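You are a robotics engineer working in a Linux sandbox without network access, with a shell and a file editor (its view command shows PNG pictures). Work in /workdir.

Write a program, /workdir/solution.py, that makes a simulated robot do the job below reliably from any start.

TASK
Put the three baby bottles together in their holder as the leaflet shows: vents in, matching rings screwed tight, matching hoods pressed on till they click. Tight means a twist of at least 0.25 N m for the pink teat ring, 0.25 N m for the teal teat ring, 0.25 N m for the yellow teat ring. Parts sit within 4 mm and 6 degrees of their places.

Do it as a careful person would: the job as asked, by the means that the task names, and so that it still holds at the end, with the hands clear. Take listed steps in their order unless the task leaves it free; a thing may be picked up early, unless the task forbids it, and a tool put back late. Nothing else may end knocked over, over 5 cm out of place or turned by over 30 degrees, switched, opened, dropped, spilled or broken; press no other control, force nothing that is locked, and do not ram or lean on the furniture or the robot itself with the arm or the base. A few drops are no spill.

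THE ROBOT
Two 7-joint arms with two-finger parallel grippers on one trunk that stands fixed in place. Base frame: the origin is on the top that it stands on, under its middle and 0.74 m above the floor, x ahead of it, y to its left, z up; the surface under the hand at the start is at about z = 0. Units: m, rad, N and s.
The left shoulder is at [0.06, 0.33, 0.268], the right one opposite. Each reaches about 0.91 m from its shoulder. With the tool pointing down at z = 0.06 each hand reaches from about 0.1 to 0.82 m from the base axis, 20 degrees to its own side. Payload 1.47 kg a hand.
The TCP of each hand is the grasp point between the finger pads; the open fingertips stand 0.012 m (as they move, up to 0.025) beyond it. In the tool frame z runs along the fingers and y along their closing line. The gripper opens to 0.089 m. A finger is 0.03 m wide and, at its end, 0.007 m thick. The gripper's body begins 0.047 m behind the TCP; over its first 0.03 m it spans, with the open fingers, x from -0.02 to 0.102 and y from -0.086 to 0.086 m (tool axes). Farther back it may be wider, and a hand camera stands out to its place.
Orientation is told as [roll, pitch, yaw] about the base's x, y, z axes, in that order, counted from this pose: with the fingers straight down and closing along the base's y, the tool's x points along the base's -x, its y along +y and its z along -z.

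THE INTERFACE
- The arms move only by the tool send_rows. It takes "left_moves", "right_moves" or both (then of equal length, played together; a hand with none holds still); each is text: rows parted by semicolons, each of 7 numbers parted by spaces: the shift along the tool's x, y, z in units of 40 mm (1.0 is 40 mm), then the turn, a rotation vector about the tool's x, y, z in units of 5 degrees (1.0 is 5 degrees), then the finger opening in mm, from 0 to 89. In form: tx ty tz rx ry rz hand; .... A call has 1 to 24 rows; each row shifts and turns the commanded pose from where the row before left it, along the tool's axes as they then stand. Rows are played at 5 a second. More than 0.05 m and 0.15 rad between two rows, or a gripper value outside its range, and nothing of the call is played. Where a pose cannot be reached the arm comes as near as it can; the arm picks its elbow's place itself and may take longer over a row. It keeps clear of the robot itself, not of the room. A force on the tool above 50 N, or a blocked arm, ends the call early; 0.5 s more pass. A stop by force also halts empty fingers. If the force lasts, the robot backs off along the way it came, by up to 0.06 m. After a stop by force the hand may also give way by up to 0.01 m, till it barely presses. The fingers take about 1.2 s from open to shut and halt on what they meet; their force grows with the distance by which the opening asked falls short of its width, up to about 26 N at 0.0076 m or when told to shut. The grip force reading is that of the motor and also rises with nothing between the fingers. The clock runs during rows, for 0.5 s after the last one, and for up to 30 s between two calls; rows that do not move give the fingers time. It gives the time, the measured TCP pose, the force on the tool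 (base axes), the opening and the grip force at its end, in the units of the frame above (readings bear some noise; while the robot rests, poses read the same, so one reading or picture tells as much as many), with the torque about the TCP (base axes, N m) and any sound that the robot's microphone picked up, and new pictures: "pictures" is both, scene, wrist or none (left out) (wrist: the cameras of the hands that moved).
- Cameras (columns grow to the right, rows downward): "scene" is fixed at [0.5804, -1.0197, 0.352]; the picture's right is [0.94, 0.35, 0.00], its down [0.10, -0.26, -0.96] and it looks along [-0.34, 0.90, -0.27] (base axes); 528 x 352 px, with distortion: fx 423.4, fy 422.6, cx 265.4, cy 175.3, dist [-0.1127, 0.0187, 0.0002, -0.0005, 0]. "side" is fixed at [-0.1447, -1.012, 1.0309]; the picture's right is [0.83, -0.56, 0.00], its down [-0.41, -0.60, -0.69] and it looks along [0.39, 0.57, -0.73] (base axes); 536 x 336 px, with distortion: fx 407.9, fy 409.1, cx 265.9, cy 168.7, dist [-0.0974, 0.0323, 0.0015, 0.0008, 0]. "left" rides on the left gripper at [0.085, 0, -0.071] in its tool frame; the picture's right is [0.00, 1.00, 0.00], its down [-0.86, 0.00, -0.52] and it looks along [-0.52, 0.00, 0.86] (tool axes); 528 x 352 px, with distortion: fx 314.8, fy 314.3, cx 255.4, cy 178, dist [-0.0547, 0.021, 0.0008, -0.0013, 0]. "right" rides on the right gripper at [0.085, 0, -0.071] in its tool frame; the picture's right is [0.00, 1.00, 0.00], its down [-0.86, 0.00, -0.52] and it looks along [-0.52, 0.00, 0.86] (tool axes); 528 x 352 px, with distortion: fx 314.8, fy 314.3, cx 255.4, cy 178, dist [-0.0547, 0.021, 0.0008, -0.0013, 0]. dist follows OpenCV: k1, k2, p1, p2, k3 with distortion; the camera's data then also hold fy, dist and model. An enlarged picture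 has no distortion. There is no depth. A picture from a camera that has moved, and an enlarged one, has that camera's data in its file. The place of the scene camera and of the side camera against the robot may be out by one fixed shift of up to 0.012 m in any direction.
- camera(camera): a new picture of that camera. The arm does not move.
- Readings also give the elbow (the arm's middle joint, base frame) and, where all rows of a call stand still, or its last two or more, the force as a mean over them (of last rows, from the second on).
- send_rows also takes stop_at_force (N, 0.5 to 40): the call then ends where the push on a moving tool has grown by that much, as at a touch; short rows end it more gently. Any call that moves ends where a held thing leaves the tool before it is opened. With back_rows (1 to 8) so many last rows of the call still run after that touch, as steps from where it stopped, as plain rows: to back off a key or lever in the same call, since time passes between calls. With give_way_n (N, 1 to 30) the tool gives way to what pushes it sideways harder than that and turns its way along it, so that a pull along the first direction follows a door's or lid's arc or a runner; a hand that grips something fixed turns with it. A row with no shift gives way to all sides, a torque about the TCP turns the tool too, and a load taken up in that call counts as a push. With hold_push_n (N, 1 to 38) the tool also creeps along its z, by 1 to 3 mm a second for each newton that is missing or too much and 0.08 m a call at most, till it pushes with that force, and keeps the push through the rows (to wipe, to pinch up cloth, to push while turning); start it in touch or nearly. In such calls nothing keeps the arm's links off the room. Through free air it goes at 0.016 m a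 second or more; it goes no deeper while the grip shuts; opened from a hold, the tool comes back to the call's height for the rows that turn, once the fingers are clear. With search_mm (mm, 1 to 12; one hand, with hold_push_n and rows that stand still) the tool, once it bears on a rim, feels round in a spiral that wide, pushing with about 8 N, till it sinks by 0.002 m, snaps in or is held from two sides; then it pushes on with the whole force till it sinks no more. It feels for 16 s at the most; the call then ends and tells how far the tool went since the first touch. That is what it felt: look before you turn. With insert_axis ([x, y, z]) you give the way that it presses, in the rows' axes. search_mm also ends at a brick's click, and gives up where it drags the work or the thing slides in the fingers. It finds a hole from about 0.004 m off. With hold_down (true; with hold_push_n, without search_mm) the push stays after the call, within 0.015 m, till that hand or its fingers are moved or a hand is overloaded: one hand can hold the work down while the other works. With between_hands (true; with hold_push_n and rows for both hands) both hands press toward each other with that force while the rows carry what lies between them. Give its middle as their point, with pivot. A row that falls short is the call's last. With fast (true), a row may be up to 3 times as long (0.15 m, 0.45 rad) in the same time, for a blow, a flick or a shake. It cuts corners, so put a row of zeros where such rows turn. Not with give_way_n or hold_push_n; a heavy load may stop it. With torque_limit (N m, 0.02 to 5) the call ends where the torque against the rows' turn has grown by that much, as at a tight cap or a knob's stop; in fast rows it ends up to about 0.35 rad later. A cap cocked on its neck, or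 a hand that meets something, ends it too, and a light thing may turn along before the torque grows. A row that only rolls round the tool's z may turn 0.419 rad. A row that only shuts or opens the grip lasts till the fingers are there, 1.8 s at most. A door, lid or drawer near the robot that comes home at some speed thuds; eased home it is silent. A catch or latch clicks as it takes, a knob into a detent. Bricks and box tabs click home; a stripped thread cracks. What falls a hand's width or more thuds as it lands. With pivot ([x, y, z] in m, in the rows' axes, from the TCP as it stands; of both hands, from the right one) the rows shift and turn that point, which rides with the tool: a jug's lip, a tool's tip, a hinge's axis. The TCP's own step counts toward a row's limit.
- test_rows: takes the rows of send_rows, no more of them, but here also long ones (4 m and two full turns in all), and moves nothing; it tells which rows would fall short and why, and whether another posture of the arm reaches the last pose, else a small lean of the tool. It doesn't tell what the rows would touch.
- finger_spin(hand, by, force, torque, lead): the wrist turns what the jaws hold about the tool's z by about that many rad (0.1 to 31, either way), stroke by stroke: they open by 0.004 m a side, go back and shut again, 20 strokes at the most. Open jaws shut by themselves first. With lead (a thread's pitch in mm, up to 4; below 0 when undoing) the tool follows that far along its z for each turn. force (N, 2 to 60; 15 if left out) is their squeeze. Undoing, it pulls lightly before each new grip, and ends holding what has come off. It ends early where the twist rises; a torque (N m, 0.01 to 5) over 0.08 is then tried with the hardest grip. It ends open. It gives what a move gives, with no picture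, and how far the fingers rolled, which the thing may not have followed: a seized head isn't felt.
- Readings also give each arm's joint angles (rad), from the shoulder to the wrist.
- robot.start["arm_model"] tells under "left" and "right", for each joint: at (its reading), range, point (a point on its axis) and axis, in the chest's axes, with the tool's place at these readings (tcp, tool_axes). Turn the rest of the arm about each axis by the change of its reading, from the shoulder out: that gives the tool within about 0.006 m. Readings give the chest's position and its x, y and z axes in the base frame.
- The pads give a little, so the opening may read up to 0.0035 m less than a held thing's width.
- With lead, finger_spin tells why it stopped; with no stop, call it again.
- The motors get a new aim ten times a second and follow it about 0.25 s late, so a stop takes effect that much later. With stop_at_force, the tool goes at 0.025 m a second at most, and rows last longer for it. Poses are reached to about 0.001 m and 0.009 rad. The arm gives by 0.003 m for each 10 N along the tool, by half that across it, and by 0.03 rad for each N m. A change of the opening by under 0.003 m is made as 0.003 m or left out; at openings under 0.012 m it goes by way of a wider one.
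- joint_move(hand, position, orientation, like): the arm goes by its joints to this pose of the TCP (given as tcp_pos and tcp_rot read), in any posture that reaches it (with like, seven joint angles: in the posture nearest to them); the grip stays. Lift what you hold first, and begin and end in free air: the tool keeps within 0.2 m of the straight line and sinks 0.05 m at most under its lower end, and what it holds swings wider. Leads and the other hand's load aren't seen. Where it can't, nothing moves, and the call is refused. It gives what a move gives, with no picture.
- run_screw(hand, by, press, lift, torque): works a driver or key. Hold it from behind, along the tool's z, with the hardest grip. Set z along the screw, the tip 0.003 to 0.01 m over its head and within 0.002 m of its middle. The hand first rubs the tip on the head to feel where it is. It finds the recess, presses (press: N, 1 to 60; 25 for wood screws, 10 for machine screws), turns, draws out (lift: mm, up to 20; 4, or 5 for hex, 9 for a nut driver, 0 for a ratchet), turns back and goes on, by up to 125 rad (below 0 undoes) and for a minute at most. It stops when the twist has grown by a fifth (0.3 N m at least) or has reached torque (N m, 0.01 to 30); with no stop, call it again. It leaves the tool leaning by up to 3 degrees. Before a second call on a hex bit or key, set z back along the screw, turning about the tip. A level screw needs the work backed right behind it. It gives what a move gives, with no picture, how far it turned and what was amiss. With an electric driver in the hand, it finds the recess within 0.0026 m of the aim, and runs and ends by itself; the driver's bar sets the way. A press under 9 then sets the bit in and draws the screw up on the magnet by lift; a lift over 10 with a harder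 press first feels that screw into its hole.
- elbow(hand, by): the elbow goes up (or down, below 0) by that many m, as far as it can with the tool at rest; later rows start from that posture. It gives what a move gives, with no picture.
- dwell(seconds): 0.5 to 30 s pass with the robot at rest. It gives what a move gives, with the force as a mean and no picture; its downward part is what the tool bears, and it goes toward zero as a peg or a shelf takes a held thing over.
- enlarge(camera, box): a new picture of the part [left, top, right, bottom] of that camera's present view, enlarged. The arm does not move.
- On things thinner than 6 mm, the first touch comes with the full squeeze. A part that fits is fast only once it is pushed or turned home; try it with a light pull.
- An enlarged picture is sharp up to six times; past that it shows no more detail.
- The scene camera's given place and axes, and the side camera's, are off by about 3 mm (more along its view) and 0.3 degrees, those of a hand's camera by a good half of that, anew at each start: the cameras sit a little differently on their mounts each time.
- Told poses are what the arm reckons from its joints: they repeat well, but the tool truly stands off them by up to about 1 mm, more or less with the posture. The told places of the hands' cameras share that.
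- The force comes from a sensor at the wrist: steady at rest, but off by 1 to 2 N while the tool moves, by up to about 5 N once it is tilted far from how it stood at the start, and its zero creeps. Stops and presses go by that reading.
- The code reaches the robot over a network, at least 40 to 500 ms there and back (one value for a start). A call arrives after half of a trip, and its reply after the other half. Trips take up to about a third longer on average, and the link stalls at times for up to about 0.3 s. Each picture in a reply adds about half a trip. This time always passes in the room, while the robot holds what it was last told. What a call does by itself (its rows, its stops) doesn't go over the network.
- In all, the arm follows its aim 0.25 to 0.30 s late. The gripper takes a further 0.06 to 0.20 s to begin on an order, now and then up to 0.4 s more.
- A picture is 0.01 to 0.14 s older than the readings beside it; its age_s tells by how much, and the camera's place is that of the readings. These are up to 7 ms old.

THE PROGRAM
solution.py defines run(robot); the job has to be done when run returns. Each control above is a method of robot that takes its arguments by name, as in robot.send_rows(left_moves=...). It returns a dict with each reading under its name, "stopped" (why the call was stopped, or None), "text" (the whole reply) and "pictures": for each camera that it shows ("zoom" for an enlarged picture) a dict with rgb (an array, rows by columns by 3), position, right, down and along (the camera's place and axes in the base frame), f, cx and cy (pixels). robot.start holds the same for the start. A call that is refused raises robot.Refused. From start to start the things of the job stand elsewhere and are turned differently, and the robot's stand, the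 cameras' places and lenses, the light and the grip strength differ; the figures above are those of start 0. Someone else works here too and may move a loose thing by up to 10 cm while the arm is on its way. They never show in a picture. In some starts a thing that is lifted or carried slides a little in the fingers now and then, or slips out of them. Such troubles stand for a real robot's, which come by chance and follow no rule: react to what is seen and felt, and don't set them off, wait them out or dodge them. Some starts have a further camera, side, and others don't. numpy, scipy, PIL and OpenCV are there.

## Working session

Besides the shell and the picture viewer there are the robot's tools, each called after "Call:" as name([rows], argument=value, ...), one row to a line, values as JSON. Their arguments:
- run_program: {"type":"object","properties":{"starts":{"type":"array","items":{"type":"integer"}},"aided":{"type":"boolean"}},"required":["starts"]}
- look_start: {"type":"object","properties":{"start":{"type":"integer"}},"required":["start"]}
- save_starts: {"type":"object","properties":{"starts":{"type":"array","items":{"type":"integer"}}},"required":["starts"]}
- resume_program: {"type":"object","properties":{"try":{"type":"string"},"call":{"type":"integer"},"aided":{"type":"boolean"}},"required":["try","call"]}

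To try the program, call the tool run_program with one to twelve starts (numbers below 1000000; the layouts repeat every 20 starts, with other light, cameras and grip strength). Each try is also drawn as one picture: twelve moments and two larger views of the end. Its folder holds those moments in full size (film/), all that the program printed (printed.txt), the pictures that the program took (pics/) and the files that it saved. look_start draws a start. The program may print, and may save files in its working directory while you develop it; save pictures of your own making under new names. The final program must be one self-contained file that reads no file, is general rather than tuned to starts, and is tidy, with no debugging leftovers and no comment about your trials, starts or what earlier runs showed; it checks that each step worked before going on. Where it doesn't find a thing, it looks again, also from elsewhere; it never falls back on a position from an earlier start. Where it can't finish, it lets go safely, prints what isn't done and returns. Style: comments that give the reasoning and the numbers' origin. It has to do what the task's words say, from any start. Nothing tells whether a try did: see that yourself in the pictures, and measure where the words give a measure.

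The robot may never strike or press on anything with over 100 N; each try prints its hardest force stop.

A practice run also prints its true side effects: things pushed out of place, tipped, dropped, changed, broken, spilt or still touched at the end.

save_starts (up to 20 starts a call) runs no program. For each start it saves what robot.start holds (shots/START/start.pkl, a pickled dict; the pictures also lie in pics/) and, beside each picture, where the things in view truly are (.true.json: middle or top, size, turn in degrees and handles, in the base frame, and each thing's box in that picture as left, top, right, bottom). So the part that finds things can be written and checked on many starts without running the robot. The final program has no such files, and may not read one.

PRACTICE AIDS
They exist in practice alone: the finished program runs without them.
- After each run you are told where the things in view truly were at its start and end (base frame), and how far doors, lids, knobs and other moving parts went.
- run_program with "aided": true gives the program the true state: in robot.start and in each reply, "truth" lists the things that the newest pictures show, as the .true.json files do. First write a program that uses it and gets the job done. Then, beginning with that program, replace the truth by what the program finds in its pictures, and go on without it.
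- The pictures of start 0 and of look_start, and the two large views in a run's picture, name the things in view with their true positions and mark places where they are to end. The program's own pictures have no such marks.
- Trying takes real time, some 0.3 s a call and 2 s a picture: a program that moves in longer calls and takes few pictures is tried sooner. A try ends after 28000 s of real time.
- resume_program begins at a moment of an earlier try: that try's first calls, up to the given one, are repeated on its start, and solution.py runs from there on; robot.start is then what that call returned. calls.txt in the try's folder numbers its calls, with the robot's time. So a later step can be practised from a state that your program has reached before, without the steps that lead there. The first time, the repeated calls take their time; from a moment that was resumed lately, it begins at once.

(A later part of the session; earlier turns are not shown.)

```bash
cd /workdir && ls -la src tools && wc -l src/*.py && cat src/10_geometry.py src/20_arms.py
```

```text
src:
total 124
drwxr-xr-x  2 agent agent  4096 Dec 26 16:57 .
drwxr-xr-x 10 agent agent  4096 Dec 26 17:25 ..
-rw-r--r--  1 agent agent  1683 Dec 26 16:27 10_geometry.py
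-rw-r--r--  1 agent agent  9823 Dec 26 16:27 20_arms.py
-rw-r--r--  1 agent agent 11915 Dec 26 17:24 30_things.py
-rw-r--r--  1 agent agent 22562 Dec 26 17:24 40_vision.py
-rw-r--r--  1 agent agent 14276 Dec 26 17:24 50_motion.py
-rw-r--r--  1 agent agent 13275 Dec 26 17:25 60_eyes.py
-rw-r--r--  1 agent agent 15713 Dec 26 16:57 70_plans.py
-rw-r--r--  1 agent agent 16320 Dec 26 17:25 80_job.py

tools:
total 124
drwxr-xr-x  2 agent agent 4096 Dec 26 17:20 .
drwxr-xr-x 10 agent agent 4096 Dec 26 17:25 ..
-rw-r--r--  1 agent agent 2203 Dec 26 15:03 base0.py
-rw-r--r--  1 agent agent 1796 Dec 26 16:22 bias.py
-rwxr-xr-x  1 agent agent   62 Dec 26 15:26 build.sh
-rw-r--r--  1 agent agent  537 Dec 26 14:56 cat.py
-rw-r--r--  1 agent agent  789 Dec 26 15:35 ds.py
-rw-r--r--  1 agent agent 3353 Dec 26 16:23 ev.py
-rw-r--r--  1 agent agent  235 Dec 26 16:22 evall.sh
-rwxr-xr-x  1 agent agent   61 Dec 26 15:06 exp.sh
-rw-r--r--  1 agent agent  913 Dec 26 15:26 fake.py
-rw-r--r--  1 agent agent 5375 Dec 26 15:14 kin0.py
-rw-r--r--  1 agent agent 1707 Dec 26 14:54 lay.py
-rw-r--r--  1 agent agent  217 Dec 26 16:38 lf.py
-rw-r--r--  1 agent agent  518 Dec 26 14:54 mont.py
-rw-r--r--  1 agent agent 2031 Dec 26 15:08 ovl_arm.py
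-rw-r--r--  1 agent agent 4226 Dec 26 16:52 pl.py
-rw-r--r--  1 agent agent 2363 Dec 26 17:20 rv.py
-rw-r--r--  1 agent agent  618 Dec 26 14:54 summ.py
-rw-r--r--  1 agent agent 1179 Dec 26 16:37 top.py
-rw-r--r--  1 agent agent  468 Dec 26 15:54 x_dbg.py
-rw-r--r--  1 agent agent 3362 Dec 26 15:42 x_hold.py
-rw-r--r--  1 agent agent 1741 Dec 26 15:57 x_hood.py
-rw-r--r--  1 agent agent 6113 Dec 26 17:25 x_log.py
-rw-r--r--  1 agent agent 1576 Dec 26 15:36 x_model0.py
-rw-r--r--  1 agent agent 2179 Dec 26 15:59 x_probe.py
-rw-r--r--  1 agent agent 1541 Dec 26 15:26 x_survey.py
-rw-r--r--  1 agent agent  932 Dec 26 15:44 x_tight.py
    68 src/10_geometry.py
   172 src/20_arms.py
   247 src/30_things.py
   378 src/40_vision.py
   287 src/50_motion.py
   247 src/60_eyes.py
   254 src/70_plans.py
   331 src/80_job.py
  1984 total
import itertools
from collections import Counter, namedtuple

import numpy as np
import cv2
from scipy.spatial.transform import Rotation

# ----------------------------------------------------------------------------- geometry

UP = np.array([0.0, 0.0, 1.0])
TOOL_DOWN = np.diag([-1.0, 1.0, -1.0])  # the tool's axes at roll = pitch = yaw = 0
HANDS = ("left", "right")


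def other(hand):
    return "right" if hand == "left" else "left"


def norm(v):
    return np.linalg.norm(v, axis=-1)


def unit(v):
    v = np.asarray(v, float)
    return v / np.maximum(norm(v), 1e-12)[..., None]


def turn(vector):
    """Rotation matrix of a rotation vector."""
    return Rotation.from_rotvec(vector).as_matrix()


def turn_between(Ra, Rb):
    """Rotation vector, in Ra's own axes, that takes Ra to Rb."""
    return Rotation.from_matrix(np.swapaxes(Ra, -1, -2) @ Rb).as_rotvec()


def heading(angle):
    """Level unit vector."""
    angle = np.asarray(angle, float)
    return np.stack([np.cos(angle), np.sin(angle), np.zeros_like(angle)], -1)


def angle_between(a, b):
    return np.arccos(np.clip(np.sum(unit(a) * unit(b), -1), -1, 1))


def wrap(angle):
    return (angle + np.pi) % (2 * np.pi) - np.pi


def frame_about(axis):
    """Axes whose z is the given one and whose y is level."""
    z = unit(axis)
    y = np.cross(UP, z)
    y = unit(y) if norm(y) > 1e-6 else np.array([0.0, 1.0, 0.0])
    return np.column_stack([np.cross(y, z), y, z])


def axes_from_xz(x, z):
    return np.stack([x, np.cross(z, x), z], -1)


def box_distance(points, centre, axes, half):
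    d = np.abs((points - centre) @ axes) - half
    return norm(np.maximum(d, 0)) + np.minimum(d.max(-1), 0)


# ----------------------------------------------------------------------------- the robot's body

# The right arm as spheres (link, x, y, z, radius), from its foot and with all joints at zero,
# laid over pictures of it. The left arm is its mirror image.
ARM_SPHERES = np.array([
    (0, 0, 0, -0.022, 0.068), (0, 0, 0, 0.04, 0.054), (0, 0, 0, 0.08, 0.054), (0, 0, 0, 0.12, 0.054),
    (0, 0, 0, 0.16, 0.054), (0, -0.085, 0, 0.035, 0.035),
    (1, 0, 0, 0.21, 0.054), (1, 0, 0, 0.268, 0.056), (1, 0, 0.035, 0.268, 0.056),
    (2, 0, 0.085, 0.268, 0.055), (2, 0, 0.085, 0.32, 0.05), (2, 0, 0.075, 0.37, 0.052),
    (2, 0, 0.03, 0.385, 0.054), (2, 0, 0, 0.40, 0.056), (2, 0, 0, 0.455, 0.052),
    (3, 0.015, 0, 0.51, 0.054), (3, 0.0525, 0, 0.561, 0.054), (3, 0.0525, -0.03, 0.561, 0.052),
    (4, 0.0525, -0.085, 0.561, 0.048), (4, 0.02, -0.075, 0.60, 0.046), (4, -0.02, -0.035, 0.63, 0.05),
    (4, -0.025, 0, 0.675, 0.047), (4, -0.025, 0, 0.725, 0.044),
    (5, -0.025, 0, 0.775, 0.043), (5, -0.025, -0.035, 0.815, 0.042), (5, -0.025, -0.06, 0.86, 0.038),
    (5, -0.025, -0.058, 0.9035, 0.043),
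    (6, -0.025, 0, 0.9035, 0.045), (6, -0.06, 0, 0.9035, 0.043), (6, -0.101, 0, 0.905, 0.047),
    (6, -0.101, 0, 0.945, 0.043), (7, -0.101, 0, 0.985, 0.044)])

CAMERA_AT = np.array([0.085, 0.0, -0.071])  # the hand camera in the tool frame, as specified
CAMERA_AXES = np.column_stack([(0, 1, 0), unit((-0.86, 0, -0.52)), unit((-0.52, 0, 0.86))])
FULLY_OPEN = 0.089


def finger_reach(opening):
    """How far the fingertips stand beyond the TCP. They swing on 55 mm links, which gives the
    specified 12 mm when open and 25 mm at the most."""
    return np.sqrt(0.055 ** 2 - (opening / 2 - 0.009) ** 2) - 0.030


def hand_spheres(opening):
    """The gripper as spheres (x, y, z, radius) in the tool frame."""
    tip, pad = finger_reach(opening), opening / 2
    # The knuckle's corner lies 50 mm from its hinge, 0.45 rad outside the link to the finger.
    link = np.arctan2(pad - 0.009, tip + 0.030) + 0.45
    hinge, boss = np.array([0.035, -0.091]), np.array([pad + 0.026, tip - 0.061])
    corner = hinge + 0.050 * np.array([np.sin(link), np.cos(link)])
    pads, rest = [], []
    for side in (-1, 1):
        for x in (-0.0122, -0.004, 0.004, 0.0122):
            pads.append((x, side * (pad + 0.0035), tip - 0.0035, 0.004))
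        for back in (0.011, 0.02, 0.029, 0.037):
            pads += [(x, side * (pad + 0.006), tip - back, 0.006) for x in (-0.0105, 0, 0.0105)]
        for x in (-0.008, 0.008):
            rest += [(x, side * (pad + 0.011), tip - 0.046, 0.009), (x, side * boss[0], boss[1], 0.009),
                     (x, side * (pad / 2 + 0.0155), tip / 2 - 0.061, 0.008)]
        for y, z in (corner, (corner + boss) / 2, (corner + hinge) / 2):
            rest.append((0, side * y, z, 0.009))
    rest += [(x, y, -0.060, 0.015) for x in (-0.012, 0.012) for y in (-0.037, -0.013, 0.013, 0.037)]
    rest += [(0, y, -0.085, 0.031) for y in (-0.024, 0, 0.024)]
    rest += [(0, y, -0.118, 0.037) for y in (-0.02, 0.02)] + [(0, 0, -0.150, 0.044)]
    rest += [(-0.043, 0, z, 0.021) for z in (-0.099, -0.119)]  # the box on the gripper's back
    rest += [(0.092, 0, -0.083, 0.021), (0.072, 0, -0.103, 0.010), (0.058, 0, -0.116, 0.010),
             (0.044, 0, -0.128, 0.010)]  # the camera and its bracket
    return np.array(pads + rest)


def camera_poses(place, along, rolls):
    """Tool poses that put the hand camera at a place, looking along a direction. At roll 0 the
    picture's bottom, where the fingers show, is its far side."""
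    along = unit(along)
    right = unit(np.cross(UP, along))
    right = right * np.cos(rolls)[:, None] + np.cross(along, right) * np.sin(rolls)[:, None]
    R = axes_from_xz(right, np.broadcast_to(along, right.shape)) @ CAMERA_AXES.T
    return place - R @ CAMERA_AT, R


class Arm:
    """Kinematics of one arm, for many postures at once."""

    def __init__(self, model, chest):
        self.limits = np.array(model["range"], float)
        self._set_joints(np.array(model["point"]) + chest, unit(model["axis"]))
        self.tcp = np.array(model["tcp"]) + chest
        self.tool = Rotation.from_matrix(np.array(model["tool_axes"]).T).as_matrix()
        # The model is given at the start's posture: carry it back to all joints at zero.
        self.tcp, self.tool, points, axes = (a[0] for a in self._chain(-np.array([model["at"]])))
        self._set_joints(points, axes)
        self.foot = self.points[0] * [1, 1, 0]
        self.side = np.sign(self.foot[1])  # +1 for the left arm
        self.link = ARM_SPHERES[:, 0].astype(int)
        self.centres = self.foot + ARM_SPHERES[:, 1:4] * [1, -self.side, 1]
        self.radii = ARM_SPHERES[:, 4]

    def _set_joints(self, points, axes):
        self.points, self.axes = points, axes
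        self.cross = np.array([np.cross(np.eye(3), a) for a in axes])

    def _links(self, q):
        """Each link's turn and shift from the zero posture."""
        R, t = [np.tile(np.eye(3), (len(q), 1, 1))], [np.zeros((len(q), 3))]
        sin, cos = np.sin(q)[..., None, None], np.cos(q)[..., None, None]
        for j, K in enumerate(self.cross):
            joint = R[j] @ self.points[j] + t[j]
            R.append(R[j] @ (np.eye(3) + sin[:, j] * K + (1 - cos[:, j]) * (K @ K)))
            t.append(joint - R[-1] @ self.points[j])
        return np.stack(R, 1), np.stack(t, 1)

    def _chain(self, q):
        R, t = self._links(q)
        points = np.einsum("njab,jb->nja", R[:, :7], self.points) + t[:, :7]
        axes = np.einsum("njab,jb->nja", R[:, :7], self.axes)
        return R[:, 7] @ self.tcp + t[:, 7], R[:, 7] @ self.tool, points, axes

    def pose(self, q):
        p, R = self._chain(np.atleast_2d(q))[:2]
        return (p, R) if np.ndim(q) == 2 else (p[0], R[0])

    def spheres(self, q, on_tool):
        """Centres of the arm's spheres, then of those that ride on the tool, and all radii."""
        R, t = self._links(np.atleast_2d(q))
        arm = np.einsum("nsab,sb->nsa", R[:, self.link], self.centres) + t[:, self.link]
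        at_zero = self.tcp + on_tool[:, :3] @ self.tool.T
        hand = at_zero @ np.swapaxes(R[:, 7], 1, 2) + t[:, 7, None]
        return np.concatenate([arm, hand], 1), np.concatenate([self.radii, on_tool[:, 3]])

    def follow(self, p, R, q, steps=6, swivel=1.0):
        """Least joint motion from postures q to poses (p, R), which is how the arm follows rows.
        A small swivel keeps joint 3, and with it the elbow's lean. Also tells which got there."""
        q, weight = np.array(q, float), np.array([1, 1, swivel, 1, 1, 1, 1.0])
        for step in range(steps + 1):
            at, axes_now, points, axes = self._chain(q)
            miss = Rotation.from_matrix(R @ np.swapaxes(axes_now, 1, 2)).as_rotvec()
            miss = np.hstack([p - at, 0.3 * miss])  # 0.3 m makes turns comparable to shifts
            if step == steps or norm(miss).max() < 2e-5:
                return q, norm(miss) < 5e-4
            J = np.concatenate([np.cross(axes, at[:, None] - points), 0.3 * axes], 2) * weight[:, None]
            gain = np.linalg.solve(np.swapaxes(J, 1, 2) @ J + 2e-5 * np.eye(6), miss[..., None])
            dq = (J @ gain)[..., 0] * weight
            q += dq * np.minimum(1, 0.5 / np.maximum(np.abs(dq).max(1), 1e-9))[:, None]

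    def solve(self, p, R, swivels=(0.0,), flips=(1,)):
        """Elbow-up postures for the poses (p, R): (postures, index of each one's pose)."""
        index = np.tile(np.arange(len(p)), len(swivels) * len(flips))
        swivel = np.repeat(swivels, len(p) * len(flips))
        flip = np.tile(np.repeat(flips, len(p)), len(swivels))
        p, R = p[index], R[index]
        # First guess: a two-link arm reaches the wrist, and the wrist turns as a ball joint.
        upper, fore = self.points[3] - self.points[1], self.points[5] - self.points[3]
        a, b, lean_a, lean_b = norm(upper), norm(fore), np.arctan2(*upper[::2]), np.arctan2(*fore[::2])
        offset = self.tool.T @ (self.points[5] - self.tcp)
        sense = self.axes[0, 2]
        q = np.zeros((len(p), 7))
        q[:, 2] = swivel
        beside = np.zeros((len(p), 3))
        for _ in range(3):
            wrist = p + R[:, :, 2] * offset[2] + beside - self.points[1]
            far = np.clip(norm(wrist), abs(a - b) + 0.02, a + b - 0.002)
            q[:, 1] = (np.arctan2(norm(wrist[:, :2]), wrist[:, 2]) - lean_a
                       - np.arccos((a * a + far * far - b * b) / (2 * a * far)))
            q[:, 3] = np.pi - np.arccos((a * a + b * b - far * far) / (2 * a * b)) + lean_a - lean_b
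            q[:, 0], q[:, 4:] = 0, 0
            reached = self._chain(q)[2][:, 5] - self.points[1]
            q[:, 0] = sense * (np.arctan2(wrist[:, 1], wrist[:, 0]) - np.arctan2(reached[:, 1], reached[:, 0]))
            M = np.swapaxes(self._links(q)[0][:, 4], 1, 2) @ R @ self.tool.T
            q[:, 4] = sense * np.arctan2(flip * M[:, 1, 2], flip * M[:, 0, 2])
            q[:, 5] = flip * np.arccos(np.clip(M[:, 2, 2], -1, 1))
            q[:, 6] = sense * np.arctan2(flip * M[:, 2, 1], -flip * M[:, 2, 0])
            points = self._chain(q)[2]
            beside = points[:, 5] - points[:, 6]
            beside -= R[:, :, 2] * np.sum(beside * R[:, :, 2], 1)[:, None]
        q, good = self.follow(p, R, q, steps=14, swivel=0.2)
        q[:, ::2] = wrap(q[:, ::2])
        good &= self.room(q) > 0
        return q[good], index[good]

    def room(self, q):
        """How far the joints stay from their limits, less a reserve: at a limit the arm would
        swing its elbow instead. The reserve is largest for the rolling joints, which drift most."""
        reserve = np.array([0.15, 0.12, 0.15, 0.05, 0.2, 0.12, 0.25])
        return (np.minimum(q - self.limits[:, 0], self.limits[:, 1] - q) - reserve).min(-1)
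```

```bash
cd /workdir && cat src/30_things.py
```

```text
# ----------------------------------------------------------------------------- the things of the job

# What a pixel may show. OWN stands for a part's own colour, RIM for the strip round its outline.
UNKNOWN, TABLE, PLAIN, CLEAR, OWN, RIM = range(6)
PAINT = {"pink": 6, "teal": 7, "yellow": 8, "blue": 9}
COLOURS = ("pink", "teal", "yellow")


class Shape:
    """A solid of revolution. Its z runs up its axis, from its lowest point as it is assembled.
    pieces: convex slices, each (its look, [(z, radius), ...]), measured in enlarged pictures.
    waist: where the pads take it: its z and its width there, how far that lies in from the
        fingertips at most, and how far below it they may reach without touching the table.
    rests: the tilts, in degrees, at which it can lie on the table.
    seat: the height of its lowest point when it has been set in its place on the holder.
    entry: from how far above that it can meet anything on its way in."""

    CELL, SPAN = 0.0005, 0.07

    def __init__(self, name, pieces, waist, rests, seat, entry):
        self.name, self.waist, self.rests, self.seat, self.entry = name, waist, np.radians(rests), seat, entry
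        around = heading(np.arange(32) * np.pi / 16)
        self.pieces = [(look, np.vstack([r * around + z * UP for z, r in rings])) for look, rings in pieces]
        self.profile = np.vstack([rings for _, rings in pieces])
        self.height, self.radius = self.profile.max(0)
        self.bound = np.hypot(self.height / 2, self.radius)
        # Signed distances in the half plane (z, radius), as a table.
        rows, cols = int((self.height + 2 * self.SPAN) / self.CELL), int((self.radius + self.SPAN) / self.CELL)
        z, r = np.arange(rows) * self.CELL - self.SPAN, np.arange(cols) * self.CELL
        inside = (r < self.radius_at(z)[:, None]).astype(np.uint8)
        self.table = self.CELL * (cv2.distanceTransform(1 - inside, cv2.DIST_L2, 5)
                                  - cv2.distanceTransform(inside, cv2.DIST_L2, 5))

    def radius_at(self, z):
        return np.interp(z, *self.profile.T, left=0, right=0)

    def lowest(self, tilt):
        """Height of its lowest point over its base point."""
        return (self.profile @ [np.cos(tilt), -np.sin(tilt)]).min()


BOTTLE = Shape("bottle", [(OWN, [(0, 0.0255), (0.003, 0.028), (0.080, 0.028)]),
                          (CLEAR, [(0.080, 0.0275), (0.093, 0.027), (0.106, 0.0215)]),
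                          (CLEAR, [(0.106, 0.0215), (0.118, 0.0215)])],
               waist=(0.078, 0.056, 0.0145, 1), rests=(0, 90, 180), seat=0.008, entry=0.024)
VENT = Shape("vent", [(OWN, [(0, 0.004), (0.061, 0.004)]),
                      (OWN, [(0.061, 0.004), (0.087, 0.0185), (0.094, 0.0185)]),
                      (OWN, [(0.094, 0.021), (0.103, 0.021)])],
             waist=(0.0985, 0.042, 0.009, 1), rests=(79, 10, 180), seat=0.032, entry=0.094)
RING = Shape("teat ring", [(OWN, [(0, 0.0285), (0.0145, 0.0285)]),
                           (OWN, [(0.0145, 0.0258), (0.023, 0.026), (0.0255, 0.024)]),
                           (PLAIN, [(0.0255, 0.0185), (0.032, 0.0185), (0.043, 0.007)]),
                           (PLAIN, [(0.043, 0.006), (0.057, 0.006), (0.0605, 0.003)])],
             waist=(0.011, 0.057, 0.008, 0.008), rests=(0, 90, 120), seat=0.1185, entry=0.017)
HOOD = Shape("hood", [(OWN, [(0, 0.0288), (0.024, 0.0288), (0.0475, 0.0197), (0.0515, 0.015)])],
             waist=(0.016, 0.0575, 0.0115, 0.012), rests=(0, 90, 112, 180), seat=0.130, entry=0.02)
SHAPES = (BOTTLE, VENT, RING, HOOD)  # in the leaflet's order


class Part:
    """A bottle, vent, ring or hood, and where it is believed to be."""

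    def __init__(self, shape, colour, base=(0, 0, 0), axis=UP):
        self.shape, self.colour, self.paint = shape, colour, PAINT[colour]
        self.base, self.axis = np.array(base, float), unit(axis)
        self.paints, self.hollow = [self.paint], shape is BOTTLE
        self.seen = False  # is its place known?
        self.resting = True  # does it rest on something level, in one of its usual ways?
        self.fast = False  # has it been screwed tight or clicked on?

    def __str__(self):
        return f"{self.colour} {self.shape.name}"

    def at(self, z):
        return self.base + z * self.axis

    @property
    def middle(self):
        return self.at(self.shape.height / 2)

    @property
    def tilt(self):
        return angle_between(self.axis, UP)

    def copy(self, base=None, axis=None):
        return Part(self.shape, self.colour, self.base if base is None else base, self.axis if axis is None else axis)

    def rested(self, tilt, towards=0.0, spot=(0, 0, 0)):
        """A copy that rests on the table with its middle over a spot."""
        axis = heading(towards) * np.sin(tilt) + UP * np.cos(tilt)
        return self.copy(spot - axis * [1, 1, 0] * self.shape.height / 2 - UP * self.shape.lowest(tilt), axis)

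    def spheres(self):
        """Spheres (x, y, z, radius) on its axis that cover it."""
        shape, z = self.shape, np.linspace(0.008, self.shape.height - 0.008, 7)
        radii = np.maximum(shape.radius_at(z - 0.006), shape.radius_at(z + 0.006)) + 0.001
        return np.column_stack([self.base + z[:, None] * self.axis, radii])

    def put(self, like):
        self.base, self.axis, self.resting, self.seen = like.base.copy(), like.axis.copy(), like.resting, True

    def move(self, shift, spin=(0, 0, 0)):
        """Shift it, and spin it about its middle."""
        middle, self.axis = self.middle + shift, turn(spin) @ self.axis
        self.base = middle - self.axis * self.shape.height / 2

    def freedom(self):
        """How far a fit may shift and turn it: axes, and the six spreads along and about them.
        What stands flat keeps its height and stays level."""
        axes = frame_about(self.axis)
        axes = axes_from_xz(np.cross(axes[:, 1], UP), UP)
        if not self.resting:
            return axes, [0.02, 0.02, 0.02, 0.3, 0.3, 0.3]
        if abs(self.axis[2]) > 0.9999:
            return axes, [0.03, 0.03, 0.0002, 1e-5, 1e-5, 1e-5]
        return axes, [0.03, 0.03, 0.002, 0.02 + 0.2 * self.axis[2] ** 2, 0.04, 0.6]

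    def pieces(self):
        axes = frame_about(self.axis)
        return [(self.paint if look == OWN else look, self.base + points @ axes.T) for look, points in self.shape.pieces]

    def distance(self, points):
        shape = self.shape
        out = norm(points - self.middle) - shape.bound
        near = out < shape.SPAN
        d = points[near] - self.base
        z = d @ self.axis
        row = np.clip((z + shape.SPAN) / shape.CELL + 0.5, 0, len(shape.table) - 1).astype(int)
        col = np.minimum(norm(d - z[:, None] * self.axis) / shape.CELL + 0.5, shape.table.shape[1] - 1)
        out[near] = np.maximum(out[near], shape.table[row, col.astype(int)])
        return out


class Hold(Part):
    """A part as it sits at the fingers, placed in the tool's frame. Its axis leans from the tool's
    -z towards the camera by lean, and its point at height z lies at (x, depth) in that frame."""

    def __init__(self, part, lean, z, x, depth, width):
        axis = np.array([np.sin(lean), 0, -np.cos(lean)])
        super().__init__(part.shape, part.colour, np.array([x, 0, depth]) - z * axis, axis)
        self.part, self.lean, self.z, self.width = part, lean, z, width

    @classmethod
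    def by_waist(cls, part, lean):
        """A leaning finger's lower corner would meet the table before a low waist lay on the pad.
        The waist is then shifted towards that corner, 15 mm from the pad's middle."""
        z, width, inset, room = part.shape.waist
        sin, cos = max(abs(np.sin(lean)), 0.01), max(np.cos(lean), 0.3)
        across = np.clip(0.015 - 0.4 * room / sin, 0, 0.009)
        inset = np.clip((room - (0.015 - across) * sin) / cos, 0.005, inset)
        return cls(part, lean, z, -np.sign(lean) * across, finger_reach(width) - inset, width)

    @classmethod
    def by_tube(cls, vent, lean):
        """A lying vent by its 8 mm tube, near the pads' lower corner, which has to clear the table."""
        across = 0.010 * np.clip(4 * (vent.tilt - abs(lean)), -1, 1)
        return cls(vent, lean, 0.045, np.sign(lean) * across, finger_reach(0.008) - 0.005, 0.008)

    def tool_poses(self, part, spins):
        """The parts are round, so the tool may stand at any spin about a part's axis."""
        R = frame_about(part.axis) @ turn(UP * spins[:, None]) @ frame_about(self.axis).T
        return part.base - R @ self.base, R

    def tool_pose(self, part, near):
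        """Of these poses, the one whose axes are nearest to the given ones."""
        now = near @ self.axis
        R = turn(unit(np.cross(now, part.axis)) * angle_between(now, part.axis)) @ near
        return part.base - R @ self.base, R

    def carried(self, p, R, slide=0.006):
        """The part in the room when the tool is at (p, R). It can slide and swing in the pads'
        plane; out of it, it only seems to move, by the camera's own error."""
        part = self.copy(p + R @ self.base, R @ self.axis)
        part.freedom = lambda: (R, [slide, 0.0005, slide, 0.005, slide / 0.03, 0.005])
        return part


class Fixture:
    """A white thing made of boxes that stands level. Its x runs along its length.
    BOXES: (middle, half sizes, lean about x), measured in pictures; it is searched for by the first."""

    BOXES, CORNER = (), 0.0
    YAWS, NEAREST = (0, 180), 0.05  # it is searched for at these turns (degrees), from this x on
    SUPPORT = 0.4  # the share of its outline that has to show; a likeness elsewhere has less
    paint, paints, hollow = PLAIN, (), True

    def __init__(self, place=(0, 0), yaw=0.0):
        self.base, self.yaw = np.array([place[0], place[1], 0.0]), yaw

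    def __str__(self):
        return type(self).__name__.lower()

    @property
    def middle(self):
        return self.base

    @property
    def axes(self):
        return turn(UP * self.yaw)

    def to_world(self, points):
        return self.base + np.asarray(points, float) @ self.axes.T

    def move(self, shift, spin=(0, 0, 0)):
        self.base, self.yaw = self.base + shift * np.array([1, 1, 0]), self.yaw + spin[2]

    def freedom(self):
        return np.eye(3), [0.03, 0.03, 1e-5, 1e-5, 1e-5, 0.2]

    def boxes(self):
        axes = self.axes
        return [(self.base + axes @ middle, axes @ turn([lean, 0, 0]), np.array(half)) for middle, half, lean in self.BOXES]

    def pieces(self):
        arc = heading((np.arange(16) + 0.5) * np.pi / 8)
        signs = np.vstack([np.sign(arc) + UP, np.sign(arc) - UP])
        return [(PLAIN, middle + (signs * (half - self.CORNER * (1 - UP)) + self.CORNER * np.vstack([arc, arc])) @ axes.T)
                for middle, axes, half in self.boxes()]

    def distance(self, points):
        return np.min([box_distance(points, *box) for box in self.boxes()], 0)


class Holder(Fixture):
    BOXES, CORNER = [((0, 0, 0.016), (0.128, 0.042, 0.016), 0)], 0.01
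    WELLS = (-0.086, 0.0, 0.086)
    paints = [PAINT[colour] for colour in COLOURS]  # on its labels
    order = None  # the colours of its wells, once the labels are read

    def well(self, colour):
        return self.to_world([self.WELLS[self.order.index(colour)], 0, 0])


class Stand(Fixture):
    BOXES = [((0, 0, 0.101), (0.107, 0.032, 0.002), 0), ((0, 0, 0.002), (0.11, 0.042, 0.002), 0),
             ((-0.105, 0, 0.052), (0.002, 0.032, 0.05), 0), ((0.105, 0, 0.052), (0.002, 0.032, 0.05), 0)]


class Leaflet(Fixture):
    BOXES = [((0, 0, 0.002), (0.21, 0.0965, 0.002), 0), ((0, -0.003, 0.1325), (0.21, 0.002, 0.161), -0.61)]
    YAWS, NEAREST, SUPPORT = (-120, -58), 0.4, 0.3  # it faces the robot; its back is against a white wall

    def wall_distance(self, points):
        """The leaflet stands with its back to a wall."""
        return self.base[0] + 0.08 - points[..., 0]
```

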